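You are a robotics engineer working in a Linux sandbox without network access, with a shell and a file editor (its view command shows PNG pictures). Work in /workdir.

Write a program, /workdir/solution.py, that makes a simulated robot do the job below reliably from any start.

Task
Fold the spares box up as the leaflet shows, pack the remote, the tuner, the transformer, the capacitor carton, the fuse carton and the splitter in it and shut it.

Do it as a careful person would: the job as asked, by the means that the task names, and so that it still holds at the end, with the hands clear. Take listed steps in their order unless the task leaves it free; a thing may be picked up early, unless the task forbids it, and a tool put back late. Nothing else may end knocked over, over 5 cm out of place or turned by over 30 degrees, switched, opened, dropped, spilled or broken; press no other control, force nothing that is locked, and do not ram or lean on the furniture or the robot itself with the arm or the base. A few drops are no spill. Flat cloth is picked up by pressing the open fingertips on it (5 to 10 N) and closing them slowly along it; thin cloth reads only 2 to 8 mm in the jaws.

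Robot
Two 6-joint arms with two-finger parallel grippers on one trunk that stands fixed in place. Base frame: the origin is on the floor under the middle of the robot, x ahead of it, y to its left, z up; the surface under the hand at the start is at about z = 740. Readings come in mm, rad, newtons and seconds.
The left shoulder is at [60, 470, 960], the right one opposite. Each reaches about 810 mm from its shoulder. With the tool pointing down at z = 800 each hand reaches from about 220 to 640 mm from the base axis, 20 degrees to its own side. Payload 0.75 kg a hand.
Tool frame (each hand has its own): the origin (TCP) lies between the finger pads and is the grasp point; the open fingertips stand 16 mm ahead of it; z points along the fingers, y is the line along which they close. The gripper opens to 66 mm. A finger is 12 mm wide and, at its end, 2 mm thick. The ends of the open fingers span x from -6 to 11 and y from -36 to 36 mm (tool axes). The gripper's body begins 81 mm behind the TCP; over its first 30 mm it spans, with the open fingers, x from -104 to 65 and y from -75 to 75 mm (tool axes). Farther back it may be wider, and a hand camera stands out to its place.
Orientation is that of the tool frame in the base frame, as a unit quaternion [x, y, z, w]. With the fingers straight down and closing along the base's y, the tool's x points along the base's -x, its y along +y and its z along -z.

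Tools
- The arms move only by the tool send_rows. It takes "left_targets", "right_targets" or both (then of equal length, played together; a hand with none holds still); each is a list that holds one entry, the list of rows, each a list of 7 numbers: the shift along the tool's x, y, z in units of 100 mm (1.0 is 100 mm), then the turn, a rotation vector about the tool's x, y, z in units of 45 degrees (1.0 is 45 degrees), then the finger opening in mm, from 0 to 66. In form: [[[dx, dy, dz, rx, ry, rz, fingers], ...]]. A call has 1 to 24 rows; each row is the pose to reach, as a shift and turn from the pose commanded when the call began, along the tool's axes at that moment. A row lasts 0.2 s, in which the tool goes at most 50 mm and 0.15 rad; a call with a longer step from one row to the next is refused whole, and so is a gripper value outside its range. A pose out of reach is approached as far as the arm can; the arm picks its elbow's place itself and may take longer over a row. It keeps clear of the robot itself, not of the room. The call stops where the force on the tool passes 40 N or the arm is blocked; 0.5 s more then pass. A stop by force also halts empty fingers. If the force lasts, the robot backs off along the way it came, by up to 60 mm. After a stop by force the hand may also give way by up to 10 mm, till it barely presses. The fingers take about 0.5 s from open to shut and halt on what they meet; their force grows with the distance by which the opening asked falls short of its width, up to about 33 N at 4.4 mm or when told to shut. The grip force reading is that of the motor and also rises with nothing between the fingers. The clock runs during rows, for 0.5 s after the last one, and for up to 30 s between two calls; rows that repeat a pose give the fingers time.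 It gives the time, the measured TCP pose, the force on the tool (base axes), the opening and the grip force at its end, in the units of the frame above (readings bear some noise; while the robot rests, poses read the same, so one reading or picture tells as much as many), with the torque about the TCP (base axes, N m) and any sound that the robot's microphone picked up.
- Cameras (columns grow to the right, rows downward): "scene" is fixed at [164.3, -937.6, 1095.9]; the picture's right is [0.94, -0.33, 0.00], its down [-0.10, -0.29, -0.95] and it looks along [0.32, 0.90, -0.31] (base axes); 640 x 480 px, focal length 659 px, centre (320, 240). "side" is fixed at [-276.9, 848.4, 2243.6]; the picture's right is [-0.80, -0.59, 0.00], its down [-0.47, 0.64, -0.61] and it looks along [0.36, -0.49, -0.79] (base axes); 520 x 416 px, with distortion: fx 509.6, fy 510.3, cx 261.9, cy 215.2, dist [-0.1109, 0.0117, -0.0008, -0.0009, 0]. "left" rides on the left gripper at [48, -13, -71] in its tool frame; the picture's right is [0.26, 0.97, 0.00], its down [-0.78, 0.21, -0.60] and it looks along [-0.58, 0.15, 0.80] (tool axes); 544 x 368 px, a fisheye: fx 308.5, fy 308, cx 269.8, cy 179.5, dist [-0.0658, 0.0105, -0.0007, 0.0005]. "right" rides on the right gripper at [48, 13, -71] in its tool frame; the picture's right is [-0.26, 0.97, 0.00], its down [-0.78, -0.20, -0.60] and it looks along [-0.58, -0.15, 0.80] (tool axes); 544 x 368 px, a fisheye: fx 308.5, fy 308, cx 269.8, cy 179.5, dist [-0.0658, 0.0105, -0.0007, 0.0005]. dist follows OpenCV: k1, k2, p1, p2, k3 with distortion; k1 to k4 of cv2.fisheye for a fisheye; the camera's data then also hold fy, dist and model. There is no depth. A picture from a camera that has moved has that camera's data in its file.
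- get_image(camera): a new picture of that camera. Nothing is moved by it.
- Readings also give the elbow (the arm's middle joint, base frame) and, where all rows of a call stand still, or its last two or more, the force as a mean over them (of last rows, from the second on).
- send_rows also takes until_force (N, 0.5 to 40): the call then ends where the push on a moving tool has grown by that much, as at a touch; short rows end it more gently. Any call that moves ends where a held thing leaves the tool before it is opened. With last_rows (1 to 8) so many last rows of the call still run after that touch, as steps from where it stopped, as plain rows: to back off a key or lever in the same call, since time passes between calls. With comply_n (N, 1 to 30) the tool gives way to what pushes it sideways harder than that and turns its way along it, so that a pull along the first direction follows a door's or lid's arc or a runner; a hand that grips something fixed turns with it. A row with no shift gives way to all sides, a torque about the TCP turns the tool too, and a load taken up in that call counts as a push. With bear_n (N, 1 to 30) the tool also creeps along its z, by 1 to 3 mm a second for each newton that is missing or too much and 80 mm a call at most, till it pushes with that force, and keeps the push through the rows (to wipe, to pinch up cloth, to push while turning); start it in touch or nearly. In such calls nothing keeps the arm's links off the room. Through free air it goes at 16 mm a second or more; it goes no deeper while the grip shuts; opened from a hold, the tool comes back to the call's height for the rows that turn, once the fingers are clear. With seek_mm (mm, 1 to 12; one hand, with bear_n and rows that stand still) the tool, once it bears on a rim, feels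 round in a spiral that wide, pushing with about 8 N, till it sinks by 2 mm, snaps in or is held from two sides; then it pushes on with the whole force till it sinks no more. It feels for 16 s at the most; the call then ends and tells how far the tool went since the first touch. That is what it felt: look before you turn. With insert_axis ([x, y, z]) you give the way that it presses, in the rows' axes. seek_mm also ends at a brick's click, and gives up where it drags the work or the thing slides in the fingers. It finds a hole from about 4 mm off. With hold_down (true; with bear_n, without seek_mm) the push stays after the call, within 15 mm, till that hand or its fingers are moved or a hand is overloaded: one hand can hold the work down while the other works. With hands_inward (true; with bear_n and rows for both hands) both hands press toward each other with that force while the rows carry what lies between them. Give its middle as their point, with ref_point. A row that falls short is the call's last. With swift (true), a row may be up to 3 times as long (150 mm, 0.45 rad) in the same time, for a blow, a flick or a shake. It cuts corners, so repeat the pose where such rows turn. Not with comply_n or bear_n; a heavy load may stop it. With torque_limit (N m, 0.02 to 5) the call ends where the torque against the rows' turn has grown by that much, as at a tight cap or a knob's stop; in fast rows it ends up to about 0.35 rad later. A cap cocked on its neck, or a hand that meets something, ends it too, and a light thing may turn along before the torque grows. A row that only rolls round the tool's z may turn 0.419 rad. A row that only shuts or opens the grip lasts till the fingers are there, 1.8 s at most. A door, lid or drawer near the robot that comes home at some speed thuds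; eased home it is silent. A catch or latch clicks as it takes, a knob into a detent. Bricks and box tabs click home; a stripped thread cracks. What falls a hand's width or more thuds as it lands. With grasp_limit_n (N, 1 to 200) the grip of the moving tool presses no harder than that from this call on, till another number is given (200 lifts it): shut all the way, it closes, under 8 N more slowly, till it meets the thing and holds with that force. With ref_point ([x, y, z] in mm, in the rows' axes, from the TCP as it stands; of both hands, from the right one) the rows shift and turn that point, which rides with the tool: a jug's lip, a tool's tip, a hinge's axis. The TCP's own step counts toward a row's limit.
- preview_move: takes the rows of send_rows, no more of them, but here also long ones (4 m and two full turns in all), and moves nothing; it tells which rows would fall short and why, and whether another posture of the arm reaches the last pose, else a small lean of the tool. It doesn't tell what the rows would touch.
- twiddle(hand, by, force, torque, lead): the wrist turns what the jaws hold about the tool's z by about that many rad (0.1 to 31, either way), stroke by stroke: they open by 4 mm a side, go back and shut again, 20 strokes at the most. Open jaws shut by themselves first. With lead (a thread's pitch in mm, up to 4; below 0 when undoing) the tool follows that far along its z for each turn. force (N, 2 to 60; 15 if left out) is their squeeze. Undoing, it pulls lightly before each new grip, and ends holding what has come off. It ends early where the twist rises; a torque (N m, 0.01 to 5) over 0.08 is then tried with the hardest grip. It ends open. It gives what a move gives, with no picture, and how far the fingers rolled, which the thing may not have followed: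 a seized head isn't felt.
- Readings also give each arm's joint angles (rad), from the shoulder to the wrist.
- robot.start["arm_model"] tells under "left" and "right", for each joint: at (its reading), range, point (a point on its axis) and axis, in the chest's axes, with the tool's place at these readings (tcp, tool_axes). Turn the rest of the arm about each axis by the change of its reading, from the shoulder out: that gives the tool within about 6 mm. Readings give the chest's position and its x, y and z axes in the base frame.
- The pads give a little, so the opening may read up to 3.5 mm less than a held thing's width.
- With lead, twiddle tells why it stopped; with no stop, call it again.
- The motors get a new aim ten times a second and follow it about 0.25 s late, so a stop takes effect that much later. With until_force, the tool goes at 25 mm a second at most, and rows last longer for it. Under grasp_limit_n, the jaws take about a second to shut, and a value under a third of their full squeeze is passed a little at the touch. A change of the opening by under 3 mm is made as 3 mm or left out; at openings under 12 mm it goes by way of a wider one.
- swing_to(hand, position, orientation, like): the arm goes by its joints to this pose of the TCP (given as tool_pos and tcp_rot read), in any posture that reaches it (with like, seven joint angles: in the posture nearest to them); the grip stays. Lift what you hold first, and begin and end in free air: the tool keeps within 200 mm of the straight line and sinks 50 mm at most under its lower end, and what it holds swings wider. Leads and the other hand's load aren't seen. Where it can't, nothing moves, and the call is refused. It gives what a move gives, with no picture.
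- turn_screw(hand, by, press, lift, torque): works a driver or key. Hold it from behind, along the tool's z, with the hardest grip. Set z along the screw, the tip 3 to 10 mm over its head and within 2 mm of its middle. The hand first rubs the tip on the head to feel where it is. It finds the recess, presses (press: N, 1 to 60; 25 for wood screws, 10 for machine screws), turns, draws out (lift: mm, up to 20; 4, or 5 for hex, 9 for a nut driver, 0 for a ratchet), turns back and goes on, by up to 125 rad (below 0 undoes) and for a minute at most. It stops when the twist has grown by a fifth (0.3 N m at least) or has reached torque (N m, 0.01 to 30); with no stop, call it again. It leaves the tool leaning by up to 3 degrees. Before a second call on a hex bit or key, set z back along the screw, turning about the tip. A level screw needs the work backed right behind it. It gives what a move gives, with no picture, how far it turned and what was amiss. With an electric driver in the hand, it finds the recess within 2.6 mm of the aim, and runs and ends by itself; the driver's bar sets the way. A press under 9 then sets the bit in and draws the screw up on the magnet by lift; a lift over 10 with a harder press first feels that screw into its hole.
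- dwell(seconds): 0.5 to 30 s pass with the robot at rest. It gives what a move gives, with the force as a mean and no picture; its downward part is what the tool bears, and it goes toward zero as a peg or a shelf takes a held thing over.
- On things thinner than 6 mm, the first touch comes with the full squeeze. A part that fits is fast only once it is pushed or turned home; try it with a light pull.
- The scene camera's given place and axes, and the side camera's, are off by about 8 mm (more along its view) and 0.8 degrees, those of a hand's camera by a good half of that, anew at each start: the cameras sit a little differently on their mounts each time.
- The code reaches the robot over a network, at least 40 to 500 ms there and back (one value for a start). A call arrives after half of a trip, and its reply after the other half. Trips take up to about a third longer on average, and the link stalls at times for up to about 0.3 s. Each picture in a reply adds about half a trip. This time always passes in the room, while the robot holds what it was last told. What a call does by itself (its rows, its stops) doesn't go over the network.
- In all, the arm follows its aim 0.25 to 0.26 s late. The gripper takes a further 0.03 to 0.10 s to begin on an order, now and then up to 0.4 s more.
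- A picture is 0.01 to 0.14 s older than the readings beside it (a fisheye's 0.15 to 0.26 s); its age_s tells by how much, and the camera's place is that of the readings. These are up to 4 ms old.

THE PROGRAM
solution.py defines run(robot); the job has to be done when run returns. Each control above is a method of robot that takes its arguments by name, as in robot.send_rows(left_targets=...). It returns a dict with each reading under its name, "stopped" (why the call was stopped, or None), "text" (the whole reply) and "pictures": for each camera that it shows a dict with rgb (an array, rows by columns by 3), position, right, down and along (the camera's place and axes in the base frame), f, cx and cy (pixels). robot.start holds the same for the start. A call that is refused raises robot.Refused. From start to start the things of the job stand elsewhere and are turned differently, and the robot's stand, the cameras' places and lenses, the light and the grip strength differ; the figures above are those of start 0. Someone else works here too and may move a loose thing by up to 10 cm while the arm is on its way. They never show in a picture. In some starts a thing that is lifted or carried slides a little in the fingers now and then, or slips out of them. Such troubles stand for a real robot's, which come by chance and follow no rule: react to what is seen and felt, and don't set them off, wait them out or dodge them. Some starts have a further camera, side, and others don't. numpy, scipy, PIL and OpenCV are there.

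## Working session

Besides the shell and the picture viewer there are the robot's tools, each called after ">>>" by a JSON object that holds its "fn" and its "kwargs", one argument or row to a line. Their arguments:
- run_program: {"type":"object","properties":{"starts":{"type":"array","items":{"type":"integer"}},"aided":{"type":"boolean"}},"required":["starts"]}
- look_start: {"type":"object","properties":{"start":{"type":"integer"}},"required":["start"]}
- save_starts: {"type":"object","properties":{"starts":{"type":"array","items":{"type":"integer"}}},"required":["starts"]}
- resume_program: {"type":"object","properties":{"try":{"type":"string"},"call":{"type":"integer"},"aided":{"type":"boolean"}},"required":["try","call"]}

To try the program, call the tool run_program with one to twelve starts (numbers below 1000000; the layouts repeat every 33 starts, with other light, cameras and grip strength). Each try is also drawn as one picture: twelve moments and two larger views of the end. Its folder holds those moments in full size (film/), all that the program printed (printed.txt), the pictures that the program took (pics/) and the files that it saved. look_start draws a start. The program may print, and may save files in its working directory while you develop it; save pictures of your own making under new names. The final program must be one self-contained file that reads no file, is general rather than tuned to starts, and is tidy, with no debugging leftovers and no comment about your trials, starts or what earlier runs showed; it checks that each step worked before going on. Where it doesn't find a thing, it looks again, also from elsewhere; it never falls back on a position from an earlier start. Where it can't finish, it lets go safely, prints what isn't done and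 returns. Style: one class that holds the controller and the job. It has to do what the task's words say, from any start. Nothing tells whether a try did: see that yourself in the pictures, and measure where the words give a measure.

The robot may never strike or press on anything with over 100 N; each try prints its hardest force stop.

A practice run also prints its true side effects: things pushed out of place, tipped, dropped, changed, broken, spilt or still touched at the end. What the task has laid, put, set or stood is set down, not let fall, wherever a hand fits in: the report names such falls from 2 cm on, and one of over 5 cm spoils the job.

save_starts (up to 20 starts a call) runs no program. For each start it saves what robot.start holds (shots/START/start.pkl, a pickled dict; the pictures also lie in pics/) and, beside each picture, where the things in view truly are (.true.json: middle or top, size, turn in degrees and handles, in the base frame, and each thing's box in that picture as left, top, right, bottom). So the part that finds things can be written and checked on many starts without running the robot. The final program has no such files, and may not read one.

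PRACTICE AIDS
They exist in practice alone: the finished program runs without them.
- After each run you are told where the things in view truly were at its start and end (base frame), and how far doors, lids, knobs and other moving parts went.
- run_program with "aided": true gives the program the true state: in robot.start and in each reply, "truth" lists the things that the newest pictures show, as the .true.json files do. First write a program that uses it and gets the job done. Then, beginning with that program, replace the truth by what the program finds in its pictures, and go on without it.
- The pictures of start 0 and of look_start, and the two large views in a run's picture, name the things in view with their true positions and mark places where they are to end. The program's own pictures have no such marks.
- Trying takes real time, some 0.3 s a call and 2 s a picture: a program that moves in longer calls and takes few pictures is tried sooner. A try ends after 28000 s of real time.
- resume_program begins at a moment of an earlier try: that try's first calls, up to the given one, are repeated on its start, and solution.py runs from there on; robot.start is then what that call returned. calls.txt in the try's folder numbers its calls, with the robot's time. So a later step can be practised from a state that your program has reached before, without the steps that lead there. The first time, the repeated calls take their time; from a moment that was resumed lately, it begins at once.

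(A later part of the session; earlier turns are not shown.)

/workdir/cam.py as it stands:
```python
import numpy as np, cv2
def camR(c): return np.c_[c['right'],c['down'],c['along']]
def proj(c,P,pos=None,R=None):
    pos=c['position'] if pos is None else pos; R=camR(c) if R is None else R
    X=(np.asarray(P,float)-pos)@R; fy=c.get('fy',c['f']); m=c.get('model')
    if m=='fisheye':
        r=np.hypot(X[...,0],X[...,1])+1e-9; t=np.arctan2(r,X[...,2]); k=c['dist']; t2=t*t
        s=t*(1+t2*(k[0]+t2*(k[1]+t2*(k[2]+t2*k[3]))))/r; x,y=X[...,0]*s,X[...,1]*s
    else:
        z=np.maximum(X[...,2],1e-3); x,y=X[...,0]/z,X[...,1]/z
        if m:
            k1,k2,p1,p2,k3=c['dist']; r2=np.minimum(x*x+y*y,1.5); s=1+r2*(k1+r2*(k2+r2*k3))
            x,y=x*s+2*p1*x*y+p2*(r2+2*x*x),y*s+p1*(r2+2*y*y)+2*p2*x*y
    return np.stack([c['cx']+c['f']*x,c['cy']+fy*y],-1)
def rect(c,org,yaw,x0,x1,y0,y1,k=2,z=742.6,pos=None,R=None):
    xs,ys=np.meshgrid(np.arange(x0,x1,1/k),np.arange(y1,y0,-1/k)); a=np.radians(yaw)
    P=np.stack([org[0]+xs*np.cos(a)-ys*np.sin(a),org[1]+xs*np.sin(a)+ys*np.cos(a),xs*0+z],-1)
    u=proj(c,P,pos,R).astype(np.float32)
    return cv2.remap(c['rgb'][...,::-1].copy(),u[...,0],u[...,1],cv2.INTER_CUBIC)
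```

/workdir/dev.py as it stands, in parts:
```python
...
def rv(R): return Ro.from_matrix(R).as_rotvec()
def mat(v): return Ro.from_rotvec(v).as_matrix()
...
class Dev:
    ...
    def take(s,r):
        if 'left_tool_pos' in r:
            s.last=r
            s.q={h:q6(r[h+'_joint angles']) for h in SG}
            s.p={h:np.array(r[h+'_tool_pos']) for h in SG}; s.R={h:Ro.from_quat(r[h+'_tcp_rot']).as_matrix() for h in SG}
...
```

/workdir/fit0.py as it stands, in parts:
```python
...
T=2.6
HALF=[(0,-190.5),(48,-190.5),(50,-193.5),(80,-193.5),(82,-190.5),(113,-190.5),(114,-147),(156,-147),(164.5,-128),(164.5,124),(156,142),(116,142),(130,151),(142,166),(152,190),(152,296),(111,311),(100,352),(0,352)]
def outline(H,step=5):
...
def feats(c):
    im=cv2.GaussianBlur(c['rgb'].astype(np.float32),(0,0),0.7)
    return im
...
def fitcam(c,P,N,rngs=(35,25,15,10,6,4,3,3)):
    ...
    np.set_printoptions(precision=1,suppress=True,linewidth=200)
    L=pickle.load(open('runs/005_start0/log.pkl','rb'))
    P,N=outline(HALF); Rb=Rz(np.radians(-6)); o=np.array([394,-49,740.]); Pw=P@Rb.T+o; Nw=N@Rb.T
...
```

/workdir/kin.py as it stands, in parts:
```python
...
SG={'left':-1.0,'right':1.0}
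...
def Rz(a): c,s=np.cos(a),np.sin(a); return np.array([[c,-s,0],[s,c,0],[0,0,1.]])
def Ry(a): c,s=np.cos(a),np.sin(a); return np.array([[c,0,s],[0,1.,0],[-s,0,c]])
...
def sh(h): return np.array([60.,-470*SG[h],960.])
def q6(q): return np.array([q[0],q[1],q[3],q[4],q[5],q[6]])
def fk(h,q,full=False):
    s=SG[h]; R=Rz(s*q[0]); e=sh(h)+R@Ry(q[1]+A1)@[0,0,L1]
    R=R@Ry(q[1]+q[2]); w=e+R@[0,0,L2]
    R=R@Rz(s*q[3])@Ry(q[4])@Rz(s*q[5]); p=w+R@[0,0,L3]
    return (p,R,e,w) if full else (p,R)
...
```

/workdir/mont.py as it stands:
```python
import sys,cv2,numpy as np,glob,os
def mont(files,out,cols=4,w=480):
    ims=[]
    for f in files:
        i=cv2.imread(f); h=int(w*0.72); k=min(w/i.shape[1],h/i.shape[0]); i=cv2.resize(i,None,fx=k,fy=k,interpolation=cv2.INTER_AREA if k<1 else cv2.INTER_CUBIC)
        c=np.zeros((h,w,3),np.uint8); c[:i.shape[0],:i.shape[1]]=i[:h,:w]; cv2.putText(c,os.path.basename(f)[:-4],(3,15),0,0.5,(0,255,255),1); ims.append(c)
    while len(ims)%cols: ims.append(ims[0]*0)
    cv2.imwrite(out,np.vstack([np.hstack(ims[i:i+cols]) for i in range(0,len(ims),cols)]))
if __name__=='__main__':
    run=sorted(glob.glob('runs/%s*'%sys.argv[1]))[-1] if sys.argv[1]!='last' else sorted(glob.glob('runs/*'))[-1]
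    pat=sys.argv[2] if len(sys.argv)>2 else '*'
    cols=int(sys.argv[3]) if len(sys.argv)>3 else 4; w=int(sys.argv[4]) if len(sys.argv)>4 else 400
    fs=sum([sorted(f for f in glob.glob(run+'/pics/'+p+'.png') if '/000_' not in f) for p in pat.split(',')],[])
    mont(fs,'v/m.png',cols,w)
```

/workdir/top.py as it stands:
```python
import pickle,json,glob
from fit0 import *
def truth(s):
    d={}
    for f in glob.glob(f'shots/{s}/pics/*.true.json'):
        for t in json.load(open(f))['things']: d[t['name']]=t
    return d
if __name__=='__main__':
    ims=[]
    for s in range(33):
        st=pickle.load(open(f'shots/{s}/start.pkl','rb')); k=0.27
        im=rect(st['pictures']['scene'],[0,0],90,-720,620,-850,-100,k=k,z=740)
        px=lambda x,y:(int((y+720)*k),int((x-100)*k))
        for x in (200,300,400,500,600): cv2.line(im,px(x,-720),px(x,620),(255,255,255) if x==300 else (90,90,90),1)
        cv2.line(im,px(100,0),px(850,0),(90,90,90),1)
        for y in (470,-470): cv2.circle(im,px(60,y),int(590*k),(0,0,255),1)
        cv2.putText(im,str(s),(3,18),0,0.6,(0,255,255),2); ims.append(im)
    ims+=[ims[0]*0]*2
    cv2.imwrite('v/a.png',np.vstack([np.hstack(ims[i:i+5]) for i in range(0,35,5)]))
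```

View /workdir/v/a.png

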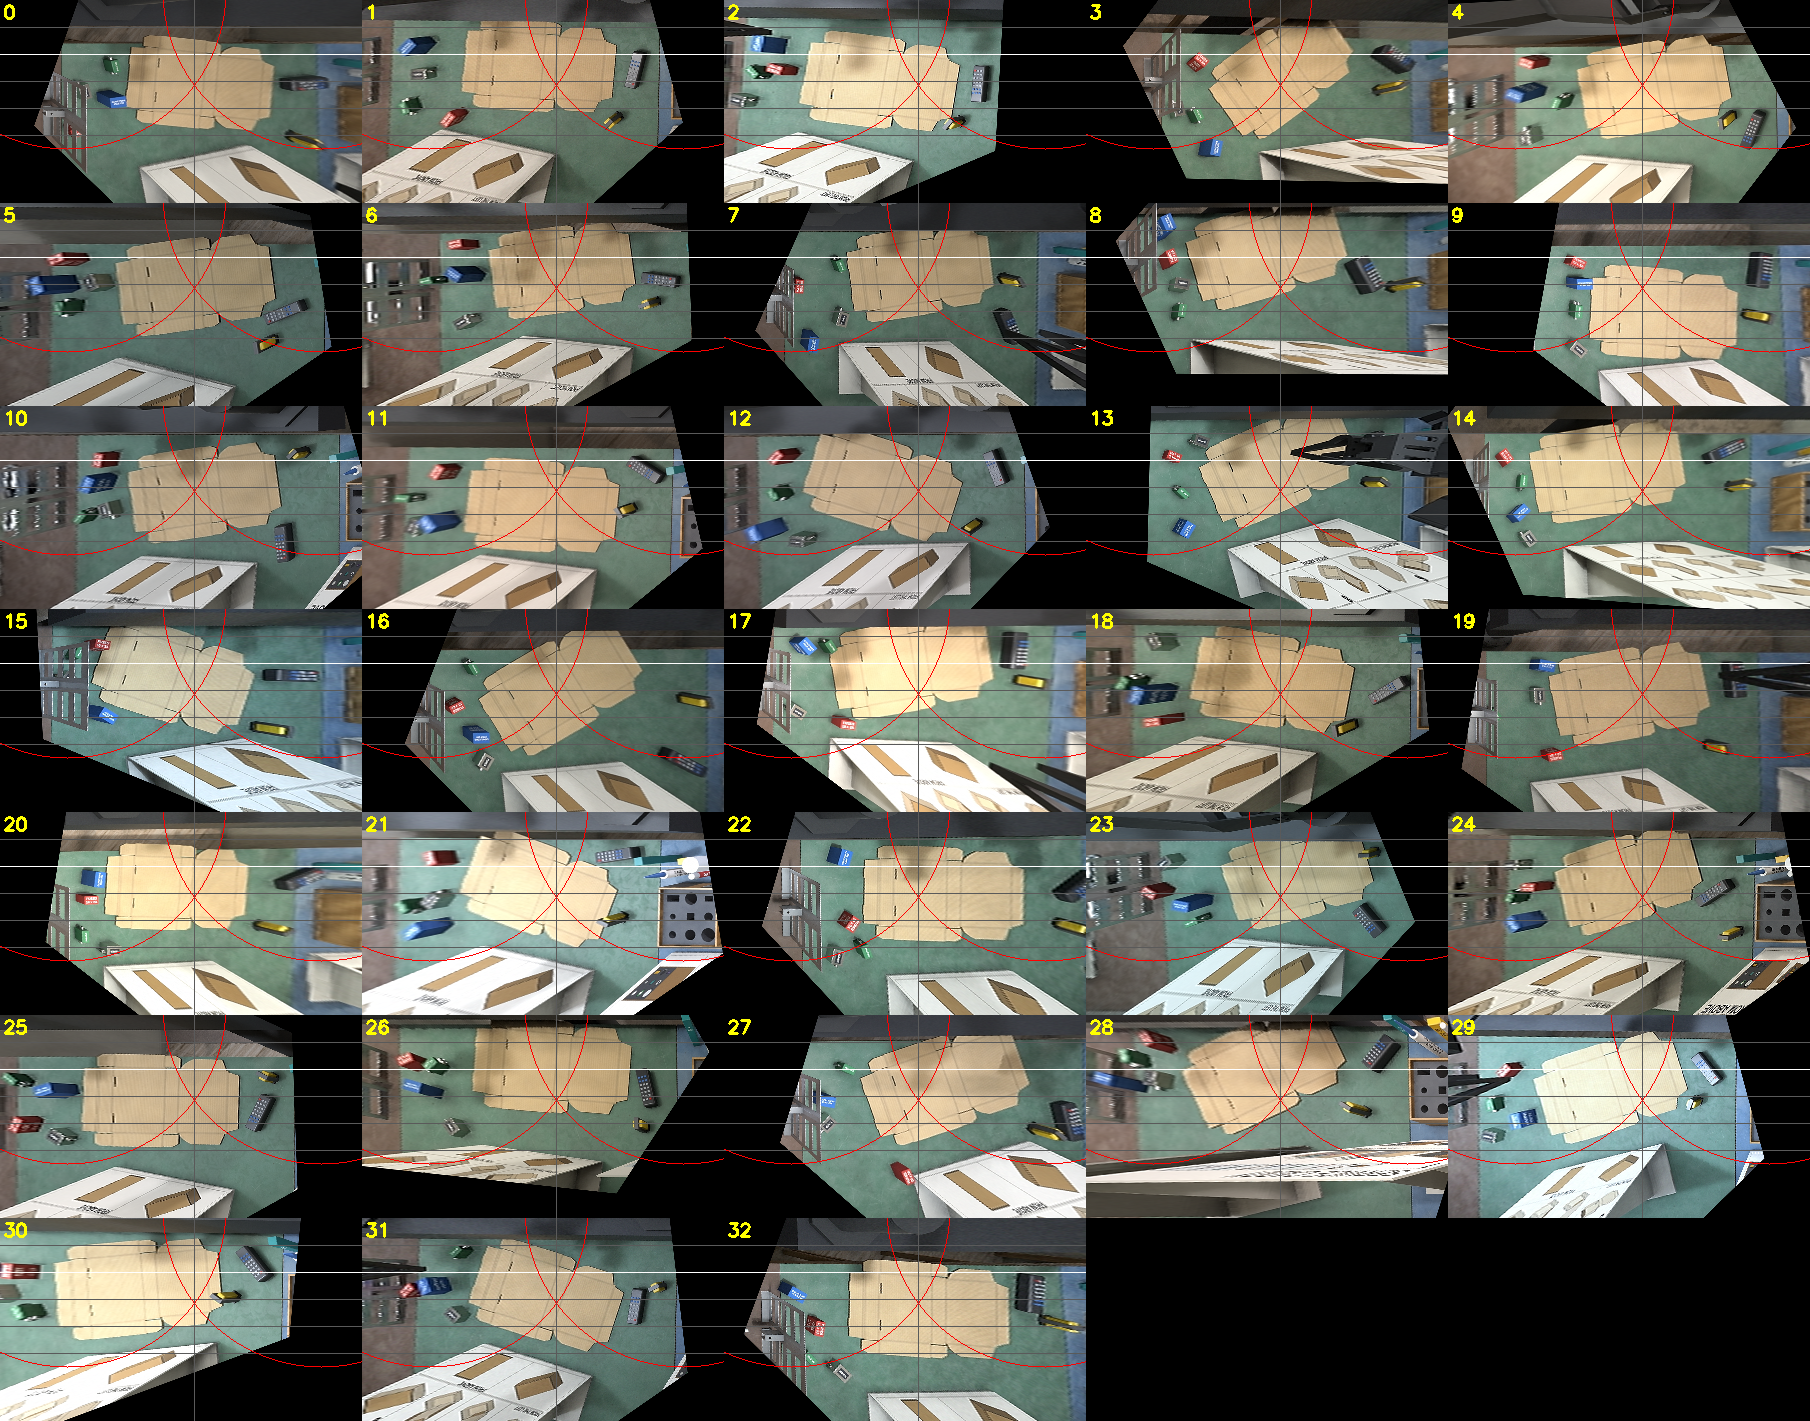

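```bash
cd /workdir
python3 -c "
import pickle,cv2,numpy as np
from cam import *
from scipy.spatial.transform import Rotation as Ro
rows=[]
for h in ('left','right'):
    ims=[]
    for s in (0,5,9):
        st=pickle.load(open(f'shots/{s}/start.pkl','rb')); c=st['pictures'][h]
        R=Ro.from_quat(st[h+'_tcp_rot']).as_matrix(); p=np.array(st[h+'_tool_pos'])
        im=cv2.resize(np.uint8(255*(c['rgb'][...,::-1]/255.)**0.6),None,fx=2,fy=2,interpolation=cv2.INTER_CUBIC)
        for y in (-33,33):
          for x,z in ((-3.5,16),(8.5,16),(0,0)):
            u=proj(c,p+R@[x,y,z])*2+0.5; cv2.circle(im,tuple(map(int,u)),2,(0,0,255),-1)
        ims.append(im[140:560,230:860])
    rows.append(np.hstack(ims))
cv2.imwrite('v/a.png',np.vstack(rows))
"
```

```text
(no output)
```

View /workdir/v/a.png

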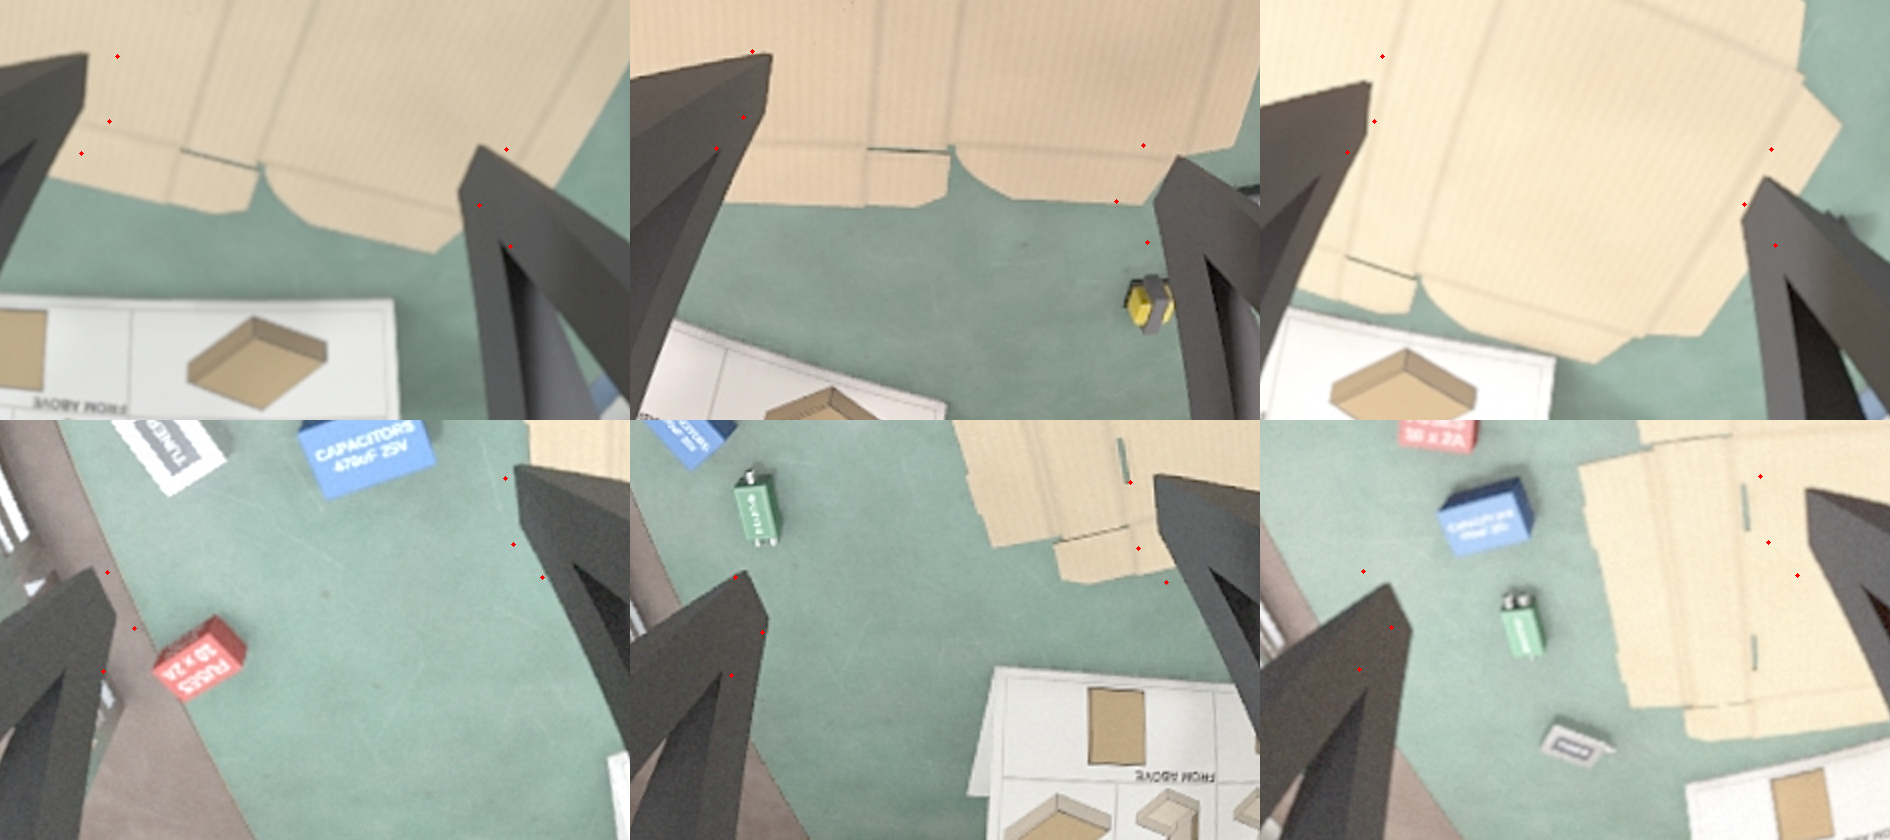

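```bash
cd /workdir; cat > fing.py <<'E'
import numpy as np,cv2,pickle
from scipy.ndimage import map_coordinates
from scipy.optimize import least_squares
from cam import *; from kin import *
from dev import rv,mat,Ro
MP={'left':np.array([48.0,-12.6,-71.6]),'right':np.array([48.2,12.8,-69.4])}
def mountR(h):
    s=SG[h]; a=np.array([-0.5772,-0.153*s,0.8021]); r=np.array([-0.256*s,0.9667,0]); r-=a*(r@a)/(a@a); a/=np.linalg.norm(a); r/=np.linalg.norm(r)
    return np.c_[r,np.cross(a,r),a]
def edges(g,half=33):
    xa,xb,sb,ta,sx,sy=g; P=[];D=[];K=[]
    for sg in (1,-1):
        for u in np.linspace(.2,.8,6): P.append([xa+(xb-xa)*u,sg*half,16]); D.append([-sg,0,0])
        for u in np.arange(3,40,2.): P.append([xb-sb*u,sg*half,16-u]); D.append([-sg*sb,0,-sg])
        for u in np.arange(3,30,2.): P.append([xa+sx*u,sg*(half+ta+sy*u),16-u]); D.append([sg*sx,sy,-sg]); D[-1]=[-v for v in D[-1]]
    return np.array(P),np.array(D)
def pose(h,x): return MP[h]+x[:3],mat(x[3:])@mountR(h)
def search(c,im,P,D,pos,R,rng):
    u=proj(c,P,pos,R); d=proj(c,P+D*.1,pos,R)-u; n=np.c_[d[:,1],-d[:,0]]; n/=np.linalg.norm(n,axis=1)[:,None]
    s=np.arange(-rng-3,rng+3.1,0.5); U=u[:,None]+n[:,None]*s[None,:,None]
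    V=map_coordinates(im,[U[...,1],U[...,0]],order=1,mode='nearest')
    g=(V[:,7:-5]-V[:,5:-7])*(V[:,:-12]<70)*(V[:,12:]>V[:,:-12]*1.5+15); j=np.clip(g.argmax(1),1,g.shape[1]-2); i=np.arange(len(P))
    a,b,e=g[i,j-1],g[i,j],g[i,j+1]; good=(b>6)&(a>0)&(e>0)&(b>=a)&(b>=e)
    o=s[j+6]+0.25*(a-e)/np.minimum(a-2*b+e,-1e-6)
    return good,u+n*o[:,None],n
sig=np.array([2.7,2.7,2.7,.005,.005,.005])
def fit(h,c,g,x=None,rngs=(30,20,12,8,4,3,3),half=33):
    im=cv2.GaussianBlur(c['rgb'].astype(np.float32).mean(2),(0,0),.7); x=np.zeros(6) if x is None else x.copy(); P,D=edges(g,half)
    for rng in rngs:
        ok,u,n=search(c,im,P,D,*pose(h,x),rng)
        f=lambda x:((proj(c,P[ok],*pose(h,x))-u[ok])*n[ok]).sum(1)
        for it in range(3):
            r=f(x); J=np.stack([(f(x+np.eye(6)[k]*sig[k]*1e-3)-r)/1e-3 for k in range(6)],1)
            sc=rng/5; w=1/(1+(r/sc)**2)/(2*sc)**2
            H=J.T@(J*w[:,None])+np.eye(6); x-=sig*np.linalg.solve(H,J.T@(w*r)+x/sig)
    return x,ok,u,n,f(x)
if __name__=='__main__':
    np.set_printoptions(precision=2,suppress=True,linewidth=200)
    C=[(h,pickle.load(open(f'shots/{s}/start.pkl','rb'))['pictures'][h]) for s in range(33) for h in SG]
    g=np.array([8.5,-1.5,.3,1.,.4,.3]); X=[None]*66
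    for it in range(5):
        F=[fit(h,c,g,x,(30,20,12,8) if it==0 else (12,8,4) if it<3 else (4,3)) for (h,c),x in zip(C,X)]; X=[f[0] for f in F]
        def res(v):
            P,_=edges(v[:6]); o=[]
            for k,((h,c),(x,ok,u,n,_)) in enumerate(zip(C,F)):
                x=v[6+6*k:12+6*k]*sig; o+=[((proj(c,P[ok],*pose(h,x))-u[ok])*n[ok]).sum(1),x/sig*.7]
            return np.concatenate(o+[[(v[3]-1.5)*10]])
        r=least_squares(res,np.r_[g,(np.array(X)/sig).ravel()],loss='soft_l1',max_nfev=6); g=r.x[:6]; X=list(r.x[6:].reshape(-1,6)*sig)
        print(g,np.median(abs(r.fun)),np.mean([f[1].mean() for f in F]))
    X=np.array(X); print(X[::2].mean(0),X[1::2].mean(0),X.std(0)/sig,X[0],X[1])
    print([ '%.1f/%d'%(np.median(abs(f[4])),f[1].sum()) for f in F])
    ims=[]
    for k in (0,1,10,11,18,19):
        h,c=C[k]; im=cv2.resize(np.uint8(255*(c['rgb'][...,::-1]/255.)**0.6),None,fx=2,fy=2,interpolation=cv2.INTER_CUBIC)
        for u in proj(c,edges(g)[0],*pose(h,X[k]))*2+.5: cv2.circle(im,tuple(map(int,u)),1,(0,0,255),-1)
        ims.append(im[160:460,230:860])
    cv2.imwrite('v/a.png',np.vstack([np.hstack(ims[::2]),np.hstack(ims[1::2])]))
E
time python3 fing.py
```

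```text
[ 8.42 -1.42  0.27  1.64  0.42  0.15] 2.709134292651449e-16 0.009324009324009324
[ 7.01 -9.76 -0.37  1.37  0.5  -0.14] 6.942118775139829e-16 0.00641025641025641
[ 7.09 -7.1  -0.27  1.59  0.56  0.28] 0.029305845960305728 0.0235042735042735
[ 6.79 -4.59 -0.23  1.5   0.63  0.22] 0.015375579419272407 0.022921522921522917
[ 7.88 -3.83 -0.21  1.5   0.6  -0.1 ] 0.025342163421444266 0.023310023310023312
[ 0.05 -0.1   0.04 -0.    0.   -0.  ] [-0.13 -0.04  0.01 -0.   -0.   -0.  ] [0.31 0.32 0.1  0.09 0.13 0.05] [ 0.59  0.39  0.1  -0.    0.   -0.  ] [ 1.24  0.24  0.72 -0.    0.    0.  ]
['0.2/5', '0.0/1', '0.2/3', '0.5/6', 'nan/0', '0.1/1', 'nan/0', 'nan/0', 'nan/0', '1.4/4', '0.1/1', '0.0/1', '0.2/4', '0.4/2', '0.1/5', 'nan/0', '0.2/4', 'nan/0', '0.3/7', 'nan/0', '0.1/4', 'nan/0', 'nan/0', '0.4/5', 'nan/0', '1.3/4', '1.2/3', '0.1/1', 'nan/0', '0.1/2', '0.1/5', '0.0/2', 'nan/0', 'nan/0', '0.1/4', 'nan/0', 'nan/0', '1.1/3', 'nan/0', '2.2/4', 'nan/0', 'nan/0', 'nan/0', 'nan/0', 'nan/0', 'nan/0', '0.2/7', 'nan/0', '0.2/4', '1.2/4', '0.1/4', '0.8/2', 'nan/0', 'nan/0', 'nan/0', '0.3/4', 'nan/0', 'nan/0', 'nan/0', 'nan/0', 'nan/0', '0.5/8', 'nan/0', 'nan/0', 'nan/0', '0.7/6']
numpy/_core/fromnumeric.py:3860: RuntimeWarning: Mean of empty slice.
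  return _methods._mean(a, axis=axis, dtype=dtype,
numpy/_core/_methods.py:144: RuntimeWarning: invalid value encountered in scalar divide
  ret = ret.dtype.type(ret / rcount)

real	0m56.349s
user	0m57.795s
sys	0m0.382s
```

View /workdir/v/a.png

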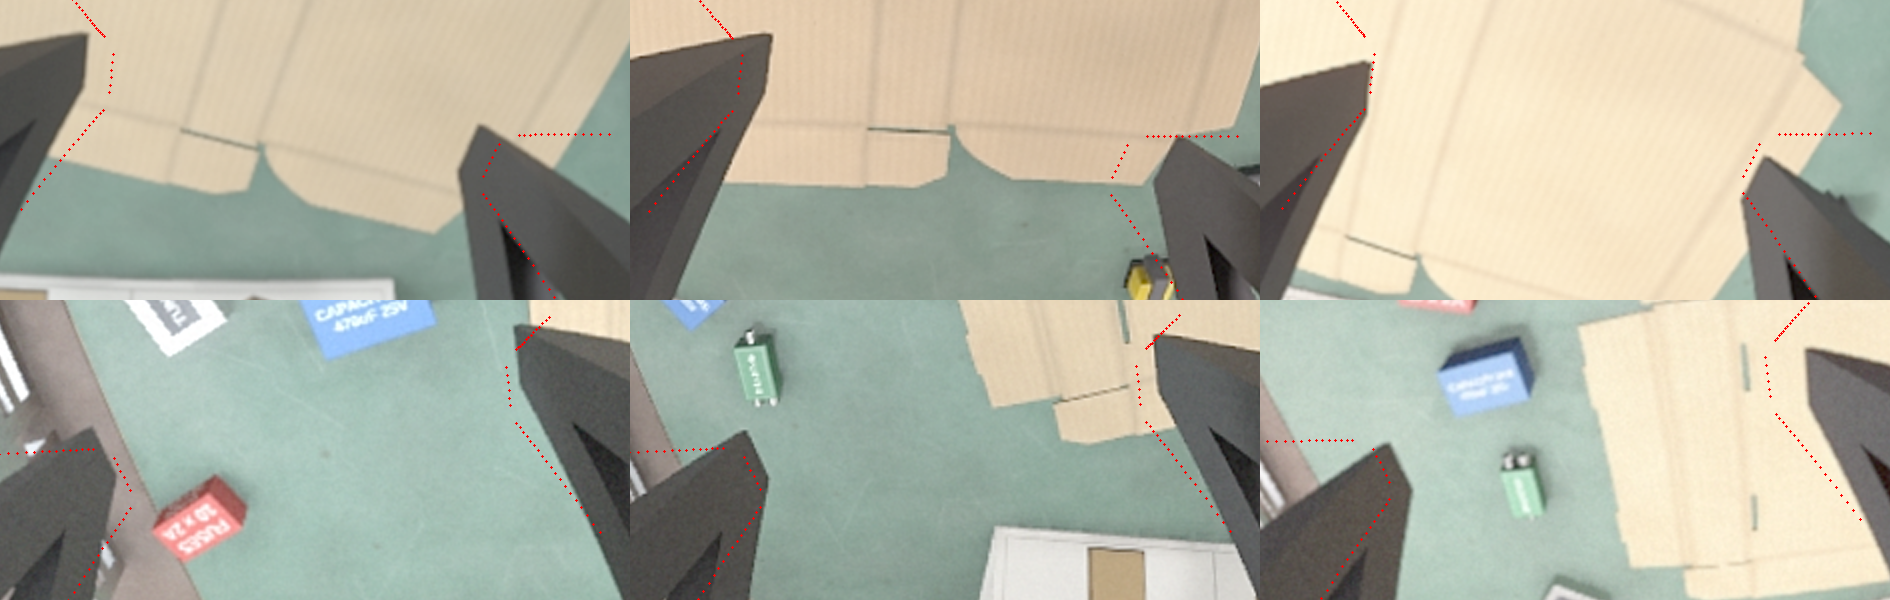

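```bash
cd /workdir; sed -i 's/n=np.c_\[d\[:,1\],-d\[:,0\]\]; n\/=np.linalg.norm(n,axis=1)\[:,None\]$/n=np.c_[-d[:,1],d[:,0]]; n\/=np.linalg.norm(n,axis=1)[:,None]/; s/g=np.array(\[8.5,-1.5,.3,1.,.4,.3\])/g=np.array([8.5,-1.5,.2,1.,.27,.38])/' fing.py; time python3 fing.py
```

```text
[ 9.43 -1.44  0.19  1.24  0.19  0.29] 0.7948882664282069 0.9368686868686869
[ 8.81 -1.38  0.18  0.82  0.25  0.29] 0.40716730363695125 0.9382284382284383
[10.02 -0.63  0.17 -0.89  0.26  0.24] 0.16161351508540833 0.9432789432789433
[10.01 -0.64  0.17 -0.98  0.26  0.24] 0.16243237120936144 0.9446386946386948
[10.   -0.62  0.17 -0.88  0.26  0.24] 0.1614907264432325 0.9494949494949496
[0.43 2.15 0.43 0.02 0.   0.  ] [-0.65 -3.85 -0.18 -0.02 -0.   -0.  ] [1.06 1.39 1.7  4.96 1.35 1.17] [ 1.49  6.4  -1.15  0.01  0.01 -0.  ] [-3.12 -2.88  3.88 -0.02 -0.   -0.01]
['0.1/74', '0.3/72', '0.4/68', '0.4/75', '0.5/76', '0.3/77', '0.3/75', '0.4/78', '0.3/78', '0.2/78', '0.5/71', '0.3/75', '0.1/77', '0.5/78', '0.4/75', '0.5/74', '0.3/73', '0.5/76', '0.5/75', '0.2/74', '0.4/77', '0.6/72', '0.6/76', '0.2/75', '0.3/77', '0.2/77', '0.2/68', '0.3/78', '0.3/77', '0.2/76', '0.2/77', '0.4/77', '0.4/72', '0.2/77', '0.4/77', '0.6/41', '0.4/73', '0.4/77', '0.3/73', '0.5/74', '0.5/73', '0.2/77', '0.4/77', '0.4/57', '0.3/77', '0.3/77', '0.2/73', '0.3/78', '0.4/76', '0.3/76', '0.4/76', '0.2/73', '0.2/77', '0.3/77', '0.2/77', '0.5/77', '0.6/75', '0.3/77', '0.3/50', '0.3/66', '0.5/72', '0.3/77', '0.3/78', '0.5/78', '0.2/73', '0.6/74']
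real	1m39.393s
user	1m46.201s
sys	0m0.767s
```

View /workdir/v/a.png

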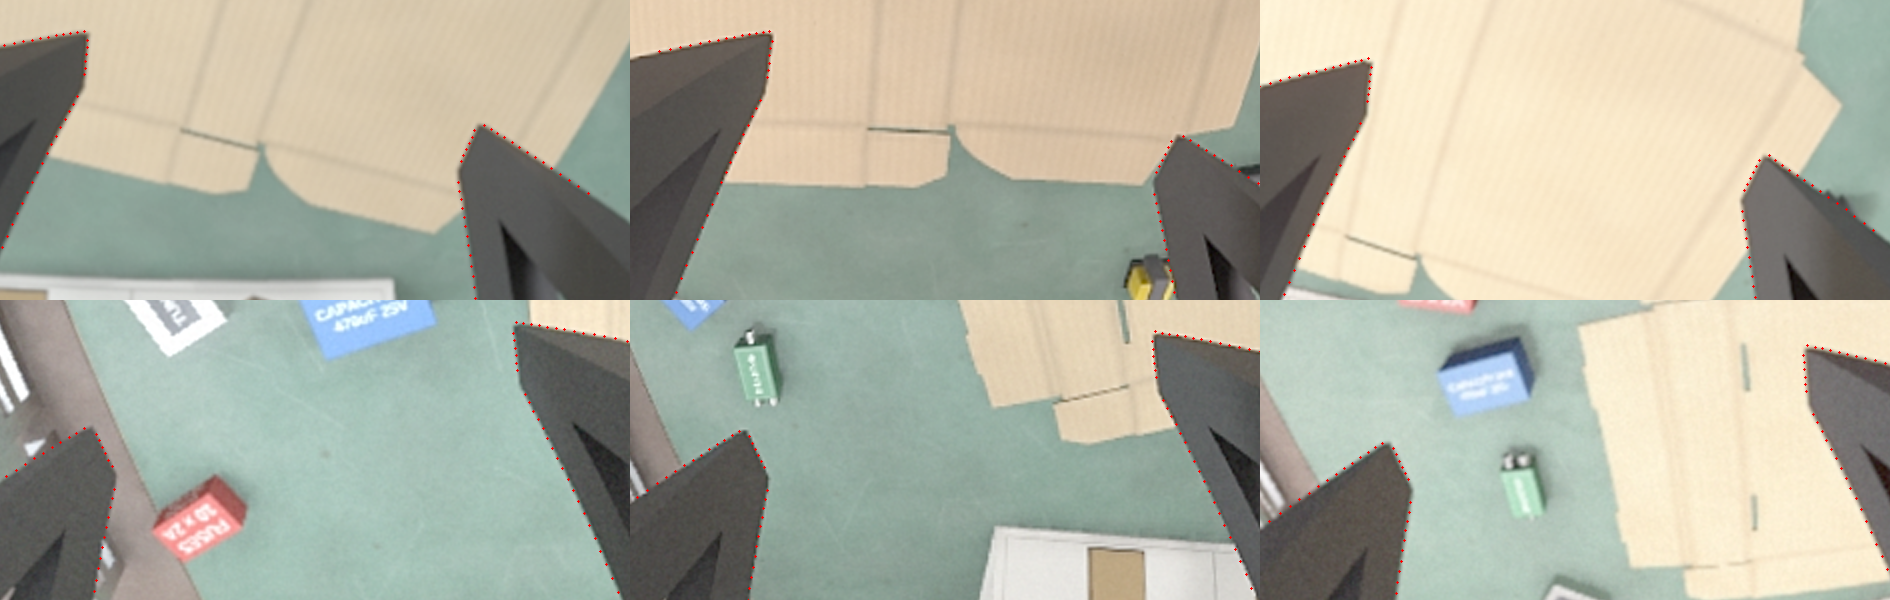

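```bash
cd /workdir; python3 - <<'E'
import re
s=open('fing.py').read()
s=s.replace("xa,xb,sb,ta,sx,sy=g; P=[];D=[];K=[]","xa,xb,sb,ta,sx,sy,dy,sby,dz,dy2=g; P=[];D=[];K=[]; half=half+dy")
s=s.replace("P.append([xa+(xb-xa)*u,sg*half,16])","P.append([xa+(xb-xa)*u,sg*(half+dy2*(1-u)),16+dz])").replace("P.append([xb-sb*u,sg*half,16-u])","P.append([xb-sb*u,sg*(half+sby*u),16+dz-u])").replace("sg*(half+ta+sy*u),16-u","sg*(half+ta+sy*u),16+dz-u")
s=s.replace("g=np.array([8.5,-1.5,.2,1.,.27,.38])","g=np.array([9.5,-1,.17,0.,.26,.26,0,0,0,0])")
a=s.index("        def res(v):"); b=s.index("        print(g,")
s=s[:a]+'''        G=len(g); X=np.array(X)
        for _ in range(3):
            H=np.zeros((G+6*66,)*2); b=np.zeros(G+6*66); gs=np.array([1,1,.1,1,.1,.1,1,.1,.01,.3]); Ps=[edges(g+np.eye(G)[k]*gs[k]*1e-3)[0] for k in range(G)]; P=edges(g)[0]; rr=[]
            for k,((h,c),(x,ok,u,n,_)) in enumerate(zip(C,F)):
                f=lambda P,x:((proj(c,P[ok],*pose(h,x))-u[ok])*n[ok]).sum(1); x=X[k]; r=f(P,x); rr+=list(r)
                J=np.stack([(f(Q,x)-r)*1e3 for Q in Ps]+[(f(P,x+np.eye(6)[j]*sig[j]*1e-3)-r)*1e3 for j in range(6)],1); w=1/(1+(r/(1 if it>1 else 4))**2)
                ix=np.r_[:G,G+6*k:G+6*k+6]; H[np.ix_(ix,ix)]+=J.T@(J*w[:,None]); b[ix]+=J.T@(w*r)
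            H+=np.eye(len(H)); b[G:]+=(X/sig).ravel(); d=np.linalg.solve(H,b); g=g-d[:G]*gs; X=X-d[G:].reshape(-1,6)*sig
        X=list(X)
'''+s[b:].replace("np.median(abs(r.fun))","np.median(np.abs(rr))").replace("X[::2].mean(0),X[1::2].mean(0)","X[::2].mean(0)/sig,X[1::2].mean(0)/sig").replace("range(5)","range(7)")
open('fing.py','w').write(s.replace("for it in range(5)","for it in range(7)"))
E
time python3 fing.py
```

```text
[ 9.46 -0.46  0.33  1.69  0.21  0.4   0.    0.08 -0.    0.08] 0.1123616400740949 0.9537684537684539
[ 9.35 -0.48  0.35  2.05  0.2   0.42  0.05  0.09 -0.    0.07] 0.11370244527857576 0.9549339549339549
[ 9.33 -0.47  0.35  2.1   0.2   0.42  0.05  0.1  -0.    0.07] 0.11008425010875442 0.9541569541569542
[ 9.34 -0.47  0.35  2.04  0.21  0.42  0.05  0.09 -0.    0.07] 0.09942085835162366 0.9535742035742036
[ 9.33 -0.48  0.35  2.08  0.21  0.42  0.05  0.09 -0.01  0.07] 0.09822416169717366 0.953962703962704
[ 9.33 -0.47  0.35  2.06  0.21  0.42  0.05  0.09 -0.01  0.07] 0.09854224350437309 0.9543512043512044
[ 9.33 -0.47  0.35  2.07  0.21  0.42  0.05  0.09 -0.01  0.07] 0.0995007291195514 0.9545454545454547
[ 0.23 -0.18  0.28 -0.03  0.02 -0.09] [-0.23 -0.58  0.04 -0.08  0.01  0.27] [1.28 1.12 1.69 0.61 0.36 0.72] [ 2.06  5.07 -1.16 -0.    0.   -0.  ] [-3.33 -0.53  4.05  0.    0.   -0.  ]
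['0.1/73', '0.1/71', '0.1/69', '0.1/77', '0.1/76', '0.2/78', '0.1/73', '0.1/78', '0.1/77', '0.1/75', '0.1/73', '0.1/75', '0.1/74', '0.1/77', '0.1/73', '0.1/74', '0.1/71', '0.2/76', '0.1/77', '0.1/75', '0.1/78', '0.1/74', '0.1/78', '0.1/76', '0.1/77', '0.1/78', '0.1/67', '0.1/77', '0.2/77', '0.1/77', '0.1/78', '0.1/78', '0.1/70', '0.1/77', '0.1/78', '0.1/59', '0.1/69', '0.1/77', '0.1/70', '0.2/71', '0.1/75', '0.1/78', '0.1/78', '0.2/62', '0.1/78', '0.1/77', '0.1/74', '0.1/78', '0.1/74', '0.1/78', '0.1/76', '0.1/71', '0.1/73', '0.1/76', '0.1/78', '0.1/78', '0.1/78', '0.1/78', '0.1/53', '0.1/71', '0.1/72', '0.1/77', '0.1/78', '0.1/78', '0.1/74', '0.1/73']
real	0m12.716s
user	0m12.431s
sys	0m0.258s
```

```bash
cd /workdir; cat > cal0.py <<'E'
from fit0 import *
import fing,sys
from scipy.optimize import least_squares
from dev import Ro
np.set_printoptions(precision=1,suppress=True,linewidth=200)
G=np.array([9.33,-0.47,0.35,2.07,0.21,0.42,0.05,0.09,0,0.07])
L=pickle.load(open('runs/005_start0/log.pkl','rb'))
P,N=outline(HALF); Rb=Rz(np.radians(-6)); o=np.array([394,-49,740.]); Pw=P@Rb.T+o; Nw=N@Rb.T
def grav(h,q):
    p,R,e,w=fk(h,q,True); S=sh(h); az=Rz(SG[h]*q[0]); a1=az[:,1]; Rf=az@Ry(q[1]+q[2]); a3=Rf[:,2]*SG[h]; a4=(Rf@Rz(SG[h]*q[3]))[:,1]
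    ms=[(0.8,(S+e)/2,1),(0.9,(e+w)/2,2),(1.0,w+R[:,2]*90-R[:,0]*10,5)]
    tq=lambda o,a,k:sum(m*np.cross(c-o,[0,0,-9.81e-3])@a for m,c,j in ms if j>=k)
    return np.array([0,tq(S,a1,1),tq(e,a1,2),tq(w,a3,3),tq(w,a4,4),tq(w,R[:,2]*SG[h],5)])
for h in SG:
    obs=[]
    for i,(nm,kw,r) in enumerate(L[:30]):
        if 'left_tool_pos' in r: q=q6(r[h+'_joint angles'])
        c=r['pictures'].get(h)
        if c is None: continue
        if i==0: xm,okf,uf,nf,_=fing.fit(h,c,G); c0=c
        (p,R),x,e,n,sd=fitcam(c,Pw,Nw); obs.append((i,c,q,search(c,feats(c),Pw,Nw,p,R,3)))
    Pf=fing.edges(G)[0][okf]
    sg=np.r_[fing.sig,[.03]*6,0.01,0.01,0.01,.02,.02,[8]*3,[.03]*3,[2,2,.006]]
    for name,mask in (('offsets',[1]*12+[0]*11+[1]*3),('+sag',[1]*17+[0]*6+[1]*3),('+tcp',[1]*26),('tcp only',[1]*6+[0]*11+[1]*9)):
        def cam(v,q,k):
            v=v*sg; p,R=fk(h,q+v[6:12]+np.r_[0,v[12:17]]*grav(h,q)); p=p+R@v[17:20]; R=R@mat(v[20:23]); p=Rz(v[25])@(p-o)+o+[v[23],v[24],0]; R=Rz(v[25])@R
            R=mat(k[3:]*.002)@R; p=p+k[:3]*.5
            mp,mR=fing.pose(h,v[:6]); return p+R@mp,R@mR,p,R
        def res(z):
            v=z[:26]*mask; K=z[26:].reshape(-1,6)
            return np.concatenate([z,((proj(c0,Pf,*fing.pose(h,v[:6]*sg[:6]))-uf[okf])*nf[okf]).sum(1)]+[((proj(c,Q,*cam(v,q,k)[:2])-u)*n).sum(1)*.7 for (i,c,q,(Q,u,n)),k in zip(obs,K)])
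        r=least_squares(res,np.zeros(26+6*len(obs)),max_nfev=12); v=r.x[:26]*mask*sg; K=r.x[26:].reshape(-1,6)
        print(h,name,'cost %.0f'%r.cost,'Krms %.2f'%np.sqrt((K**2).mean()),'mount',v[:3],'dq',np.degrees(v[6:12]),'sag',np.degrees(v[12:17]),'tcp',v[17:20],np.degrees(v[20:23]),v[23:25])
        if name=='+tcp':
            for (i,c,q,_),k in zip(obs,K):
                p,R=fk(h,q); _,_,p2,R2=cam(r.x[:26],q,k); print('   ',i,p2-p,np.degrees(rv(R.T@R2)),k)
E
time python3 cal0.py
```

```text
left offsets cost 117 Krms 0.79 mount [ 2.   4.8 -0.9] dq [ 1.2  0.8 -1.1 -3.6  0.9 -0.7] sag [-0. -0.  0.  0.  0.] tcp [-0.  0. -0.] [ 0.  0. -0.] [-0.2 -2.3]
left +sag cost 113 Krms 0.66 mount [ 2.   4.8 -0.9] dq [ 1.2  0.8 -2.7 -3.6  0.7 -0.7] sag [-0.   0.4 -0.1  0.2  0. ] tcp [ 0. -0. -0.] [-0. -0.  0.] [-0.2 -2.4]
left +tcp cost 110 Krms 0.63 mount [ 2.1  5.2 -0.9] dq [ 1.2  0.7 -2.2 -3.5  0.6 -0.2] sag [-0.   0.3 -0.  -0.   0. ] tcp [-0.7 -1.3 -0.2] [-0.4  0.2  0.2] [-0.2 -1.4]
    0 [ 1.5 -3.3 -1.6] [-2.8 -2.5  0.9] [ 0.4 -1.  -1.  -0.  -0.5 -0.5]
    2 [ 1.8 -1.7 -0.3] [-3.7  0.7  2.4] [-0.3 -0.1 -0.8 -0.3  0.3 -0. ]
    5 [ 0.6 -2.7 -0.3] [-2.3  1.9  3.7] [ 1.   0.1 -0.2  0.7 -0.1 -0. ]
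    8 [ 1.5 -3.   0.3] [-2.9 -1.7  2.7] [-2.2  0.4  0.7  0.3  1.   1.3]
    11 [ 2.8 -1.6 -0.2] [-0.4 -3.1  2.9] [ 0.9  0.8  0.5  0.6 -0.7 -0.2]
    14 [-1.2 -3.8 -1.1] [ 1.3 -0.6  4. ] [-0.1 -0.1  0.3  0.1 -0.1  0. ]
    21 [-5.9 -3.6 -4.1] [-0.1  2.7  3.7] [ 0.2 -0.3  0.7 -0.2 -0.3 -0.3]
left tcp only cost 951 Krms 5.20 mount [ 2.1  5.2 -0.8] dq [-0. -0. -0. -0. -0.  0.] sag [ 0.  0. -0. -0. -0.] tcp [-7.  -7.   0.3] [-1.9  1.1  1. ] [-2.1  6.4]
right offsets cost 154 Krms 0.74 mount [-3.3 -0.5  4.3] dq [ 0.4  0.8 -1.2 -2.9  3.4  2.1] sag [-0. -0.  0. -0.  0.] tcp [-0.  0. -0.] [-0.  0.  0.] [5.1 5.7]
right +sag cost 149 Krms 0.70 mount [-3.3 -0.5  4.3] dq [ 0.4  1.9 -1.9 -2.8  3.7  2. ] sag [-0.1  0.   0.6  0.2  0.1] tcp [-0. -0.  0.] [ 0. -0.  0.] [4.  4.4]
right +tcp cost 137 Krms 0.54 mount [-3.4 -0.6  4.2] dq [ 0.2  3.4 -2.1 -2.8  3.   0.9] sag [-0.1  0.  -0.  -0.8  0.1] tcp [ 0.3 -0.9 -7.6] [ 0.1 -0.1  0.9] [2.9 3.6]
    0 [ 6.4 -3.7  1.9] [3.9 2.  0.9] [ 0.1  0.6  0.1  0.6 -0.1  0.1]
    3 [ 8.7 -1.9  1.1] [3.1 3.1 0.8] [-0.3  0.4 -0.9 -0.3  0.8 -0.1]
    6 [ 6.4 -2.4  0.6] [0.3 4.  0.2] [-0.5  0.8  1.   0.4 -0.2  0.4]
    9 [ 6.  -3.6 -0.5] [4.2 0.2 0.6] [-0.  -0.1 -0.5 -0.6 -0.3 -0.1]
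    12 [ 4.5 -3.4 -0.4] [ 3.2 -2.7  0.6] [ 0.4  0.4  0.2 -0.5 -0.5 -0.7]
    15 [ 2.4 -0.6 -4.8] [-0.9 -3.4 -0.5] [-0.1  0.4 -0.1  0.3  0.2 -0.3]
    19 [ 3.9 -3.9 -1.6] [3.3 0.9 0.2] [-0.3 -0.8  0.9  1.   0.1  0.8]
    22 [ 6.6 -5.1 -0.4] [2.4 3.2 0.9] [ 0.4 -1.4 -0.2 -0.5  0.4  0.4]
    25 [ 6.1 -3.9 -1. ] [3.1 2.5 0.3] [ 0.7  0.3 -0.7 -1.  -0.7  0.1]
right tcp only cost 484 Krms 2.31 mount [-3.4 -0.6  4.2] dq [ 0. -0. -0.  0.  0.  0.] sag [0. 0. 0. 0. 0.] tcp [-7.5  3.5  1.1] [2.8 2.4 0.4] [  3.5 -11. ]
real	0m25.847s
user	0m31.179s
sys	0m0.231s
```

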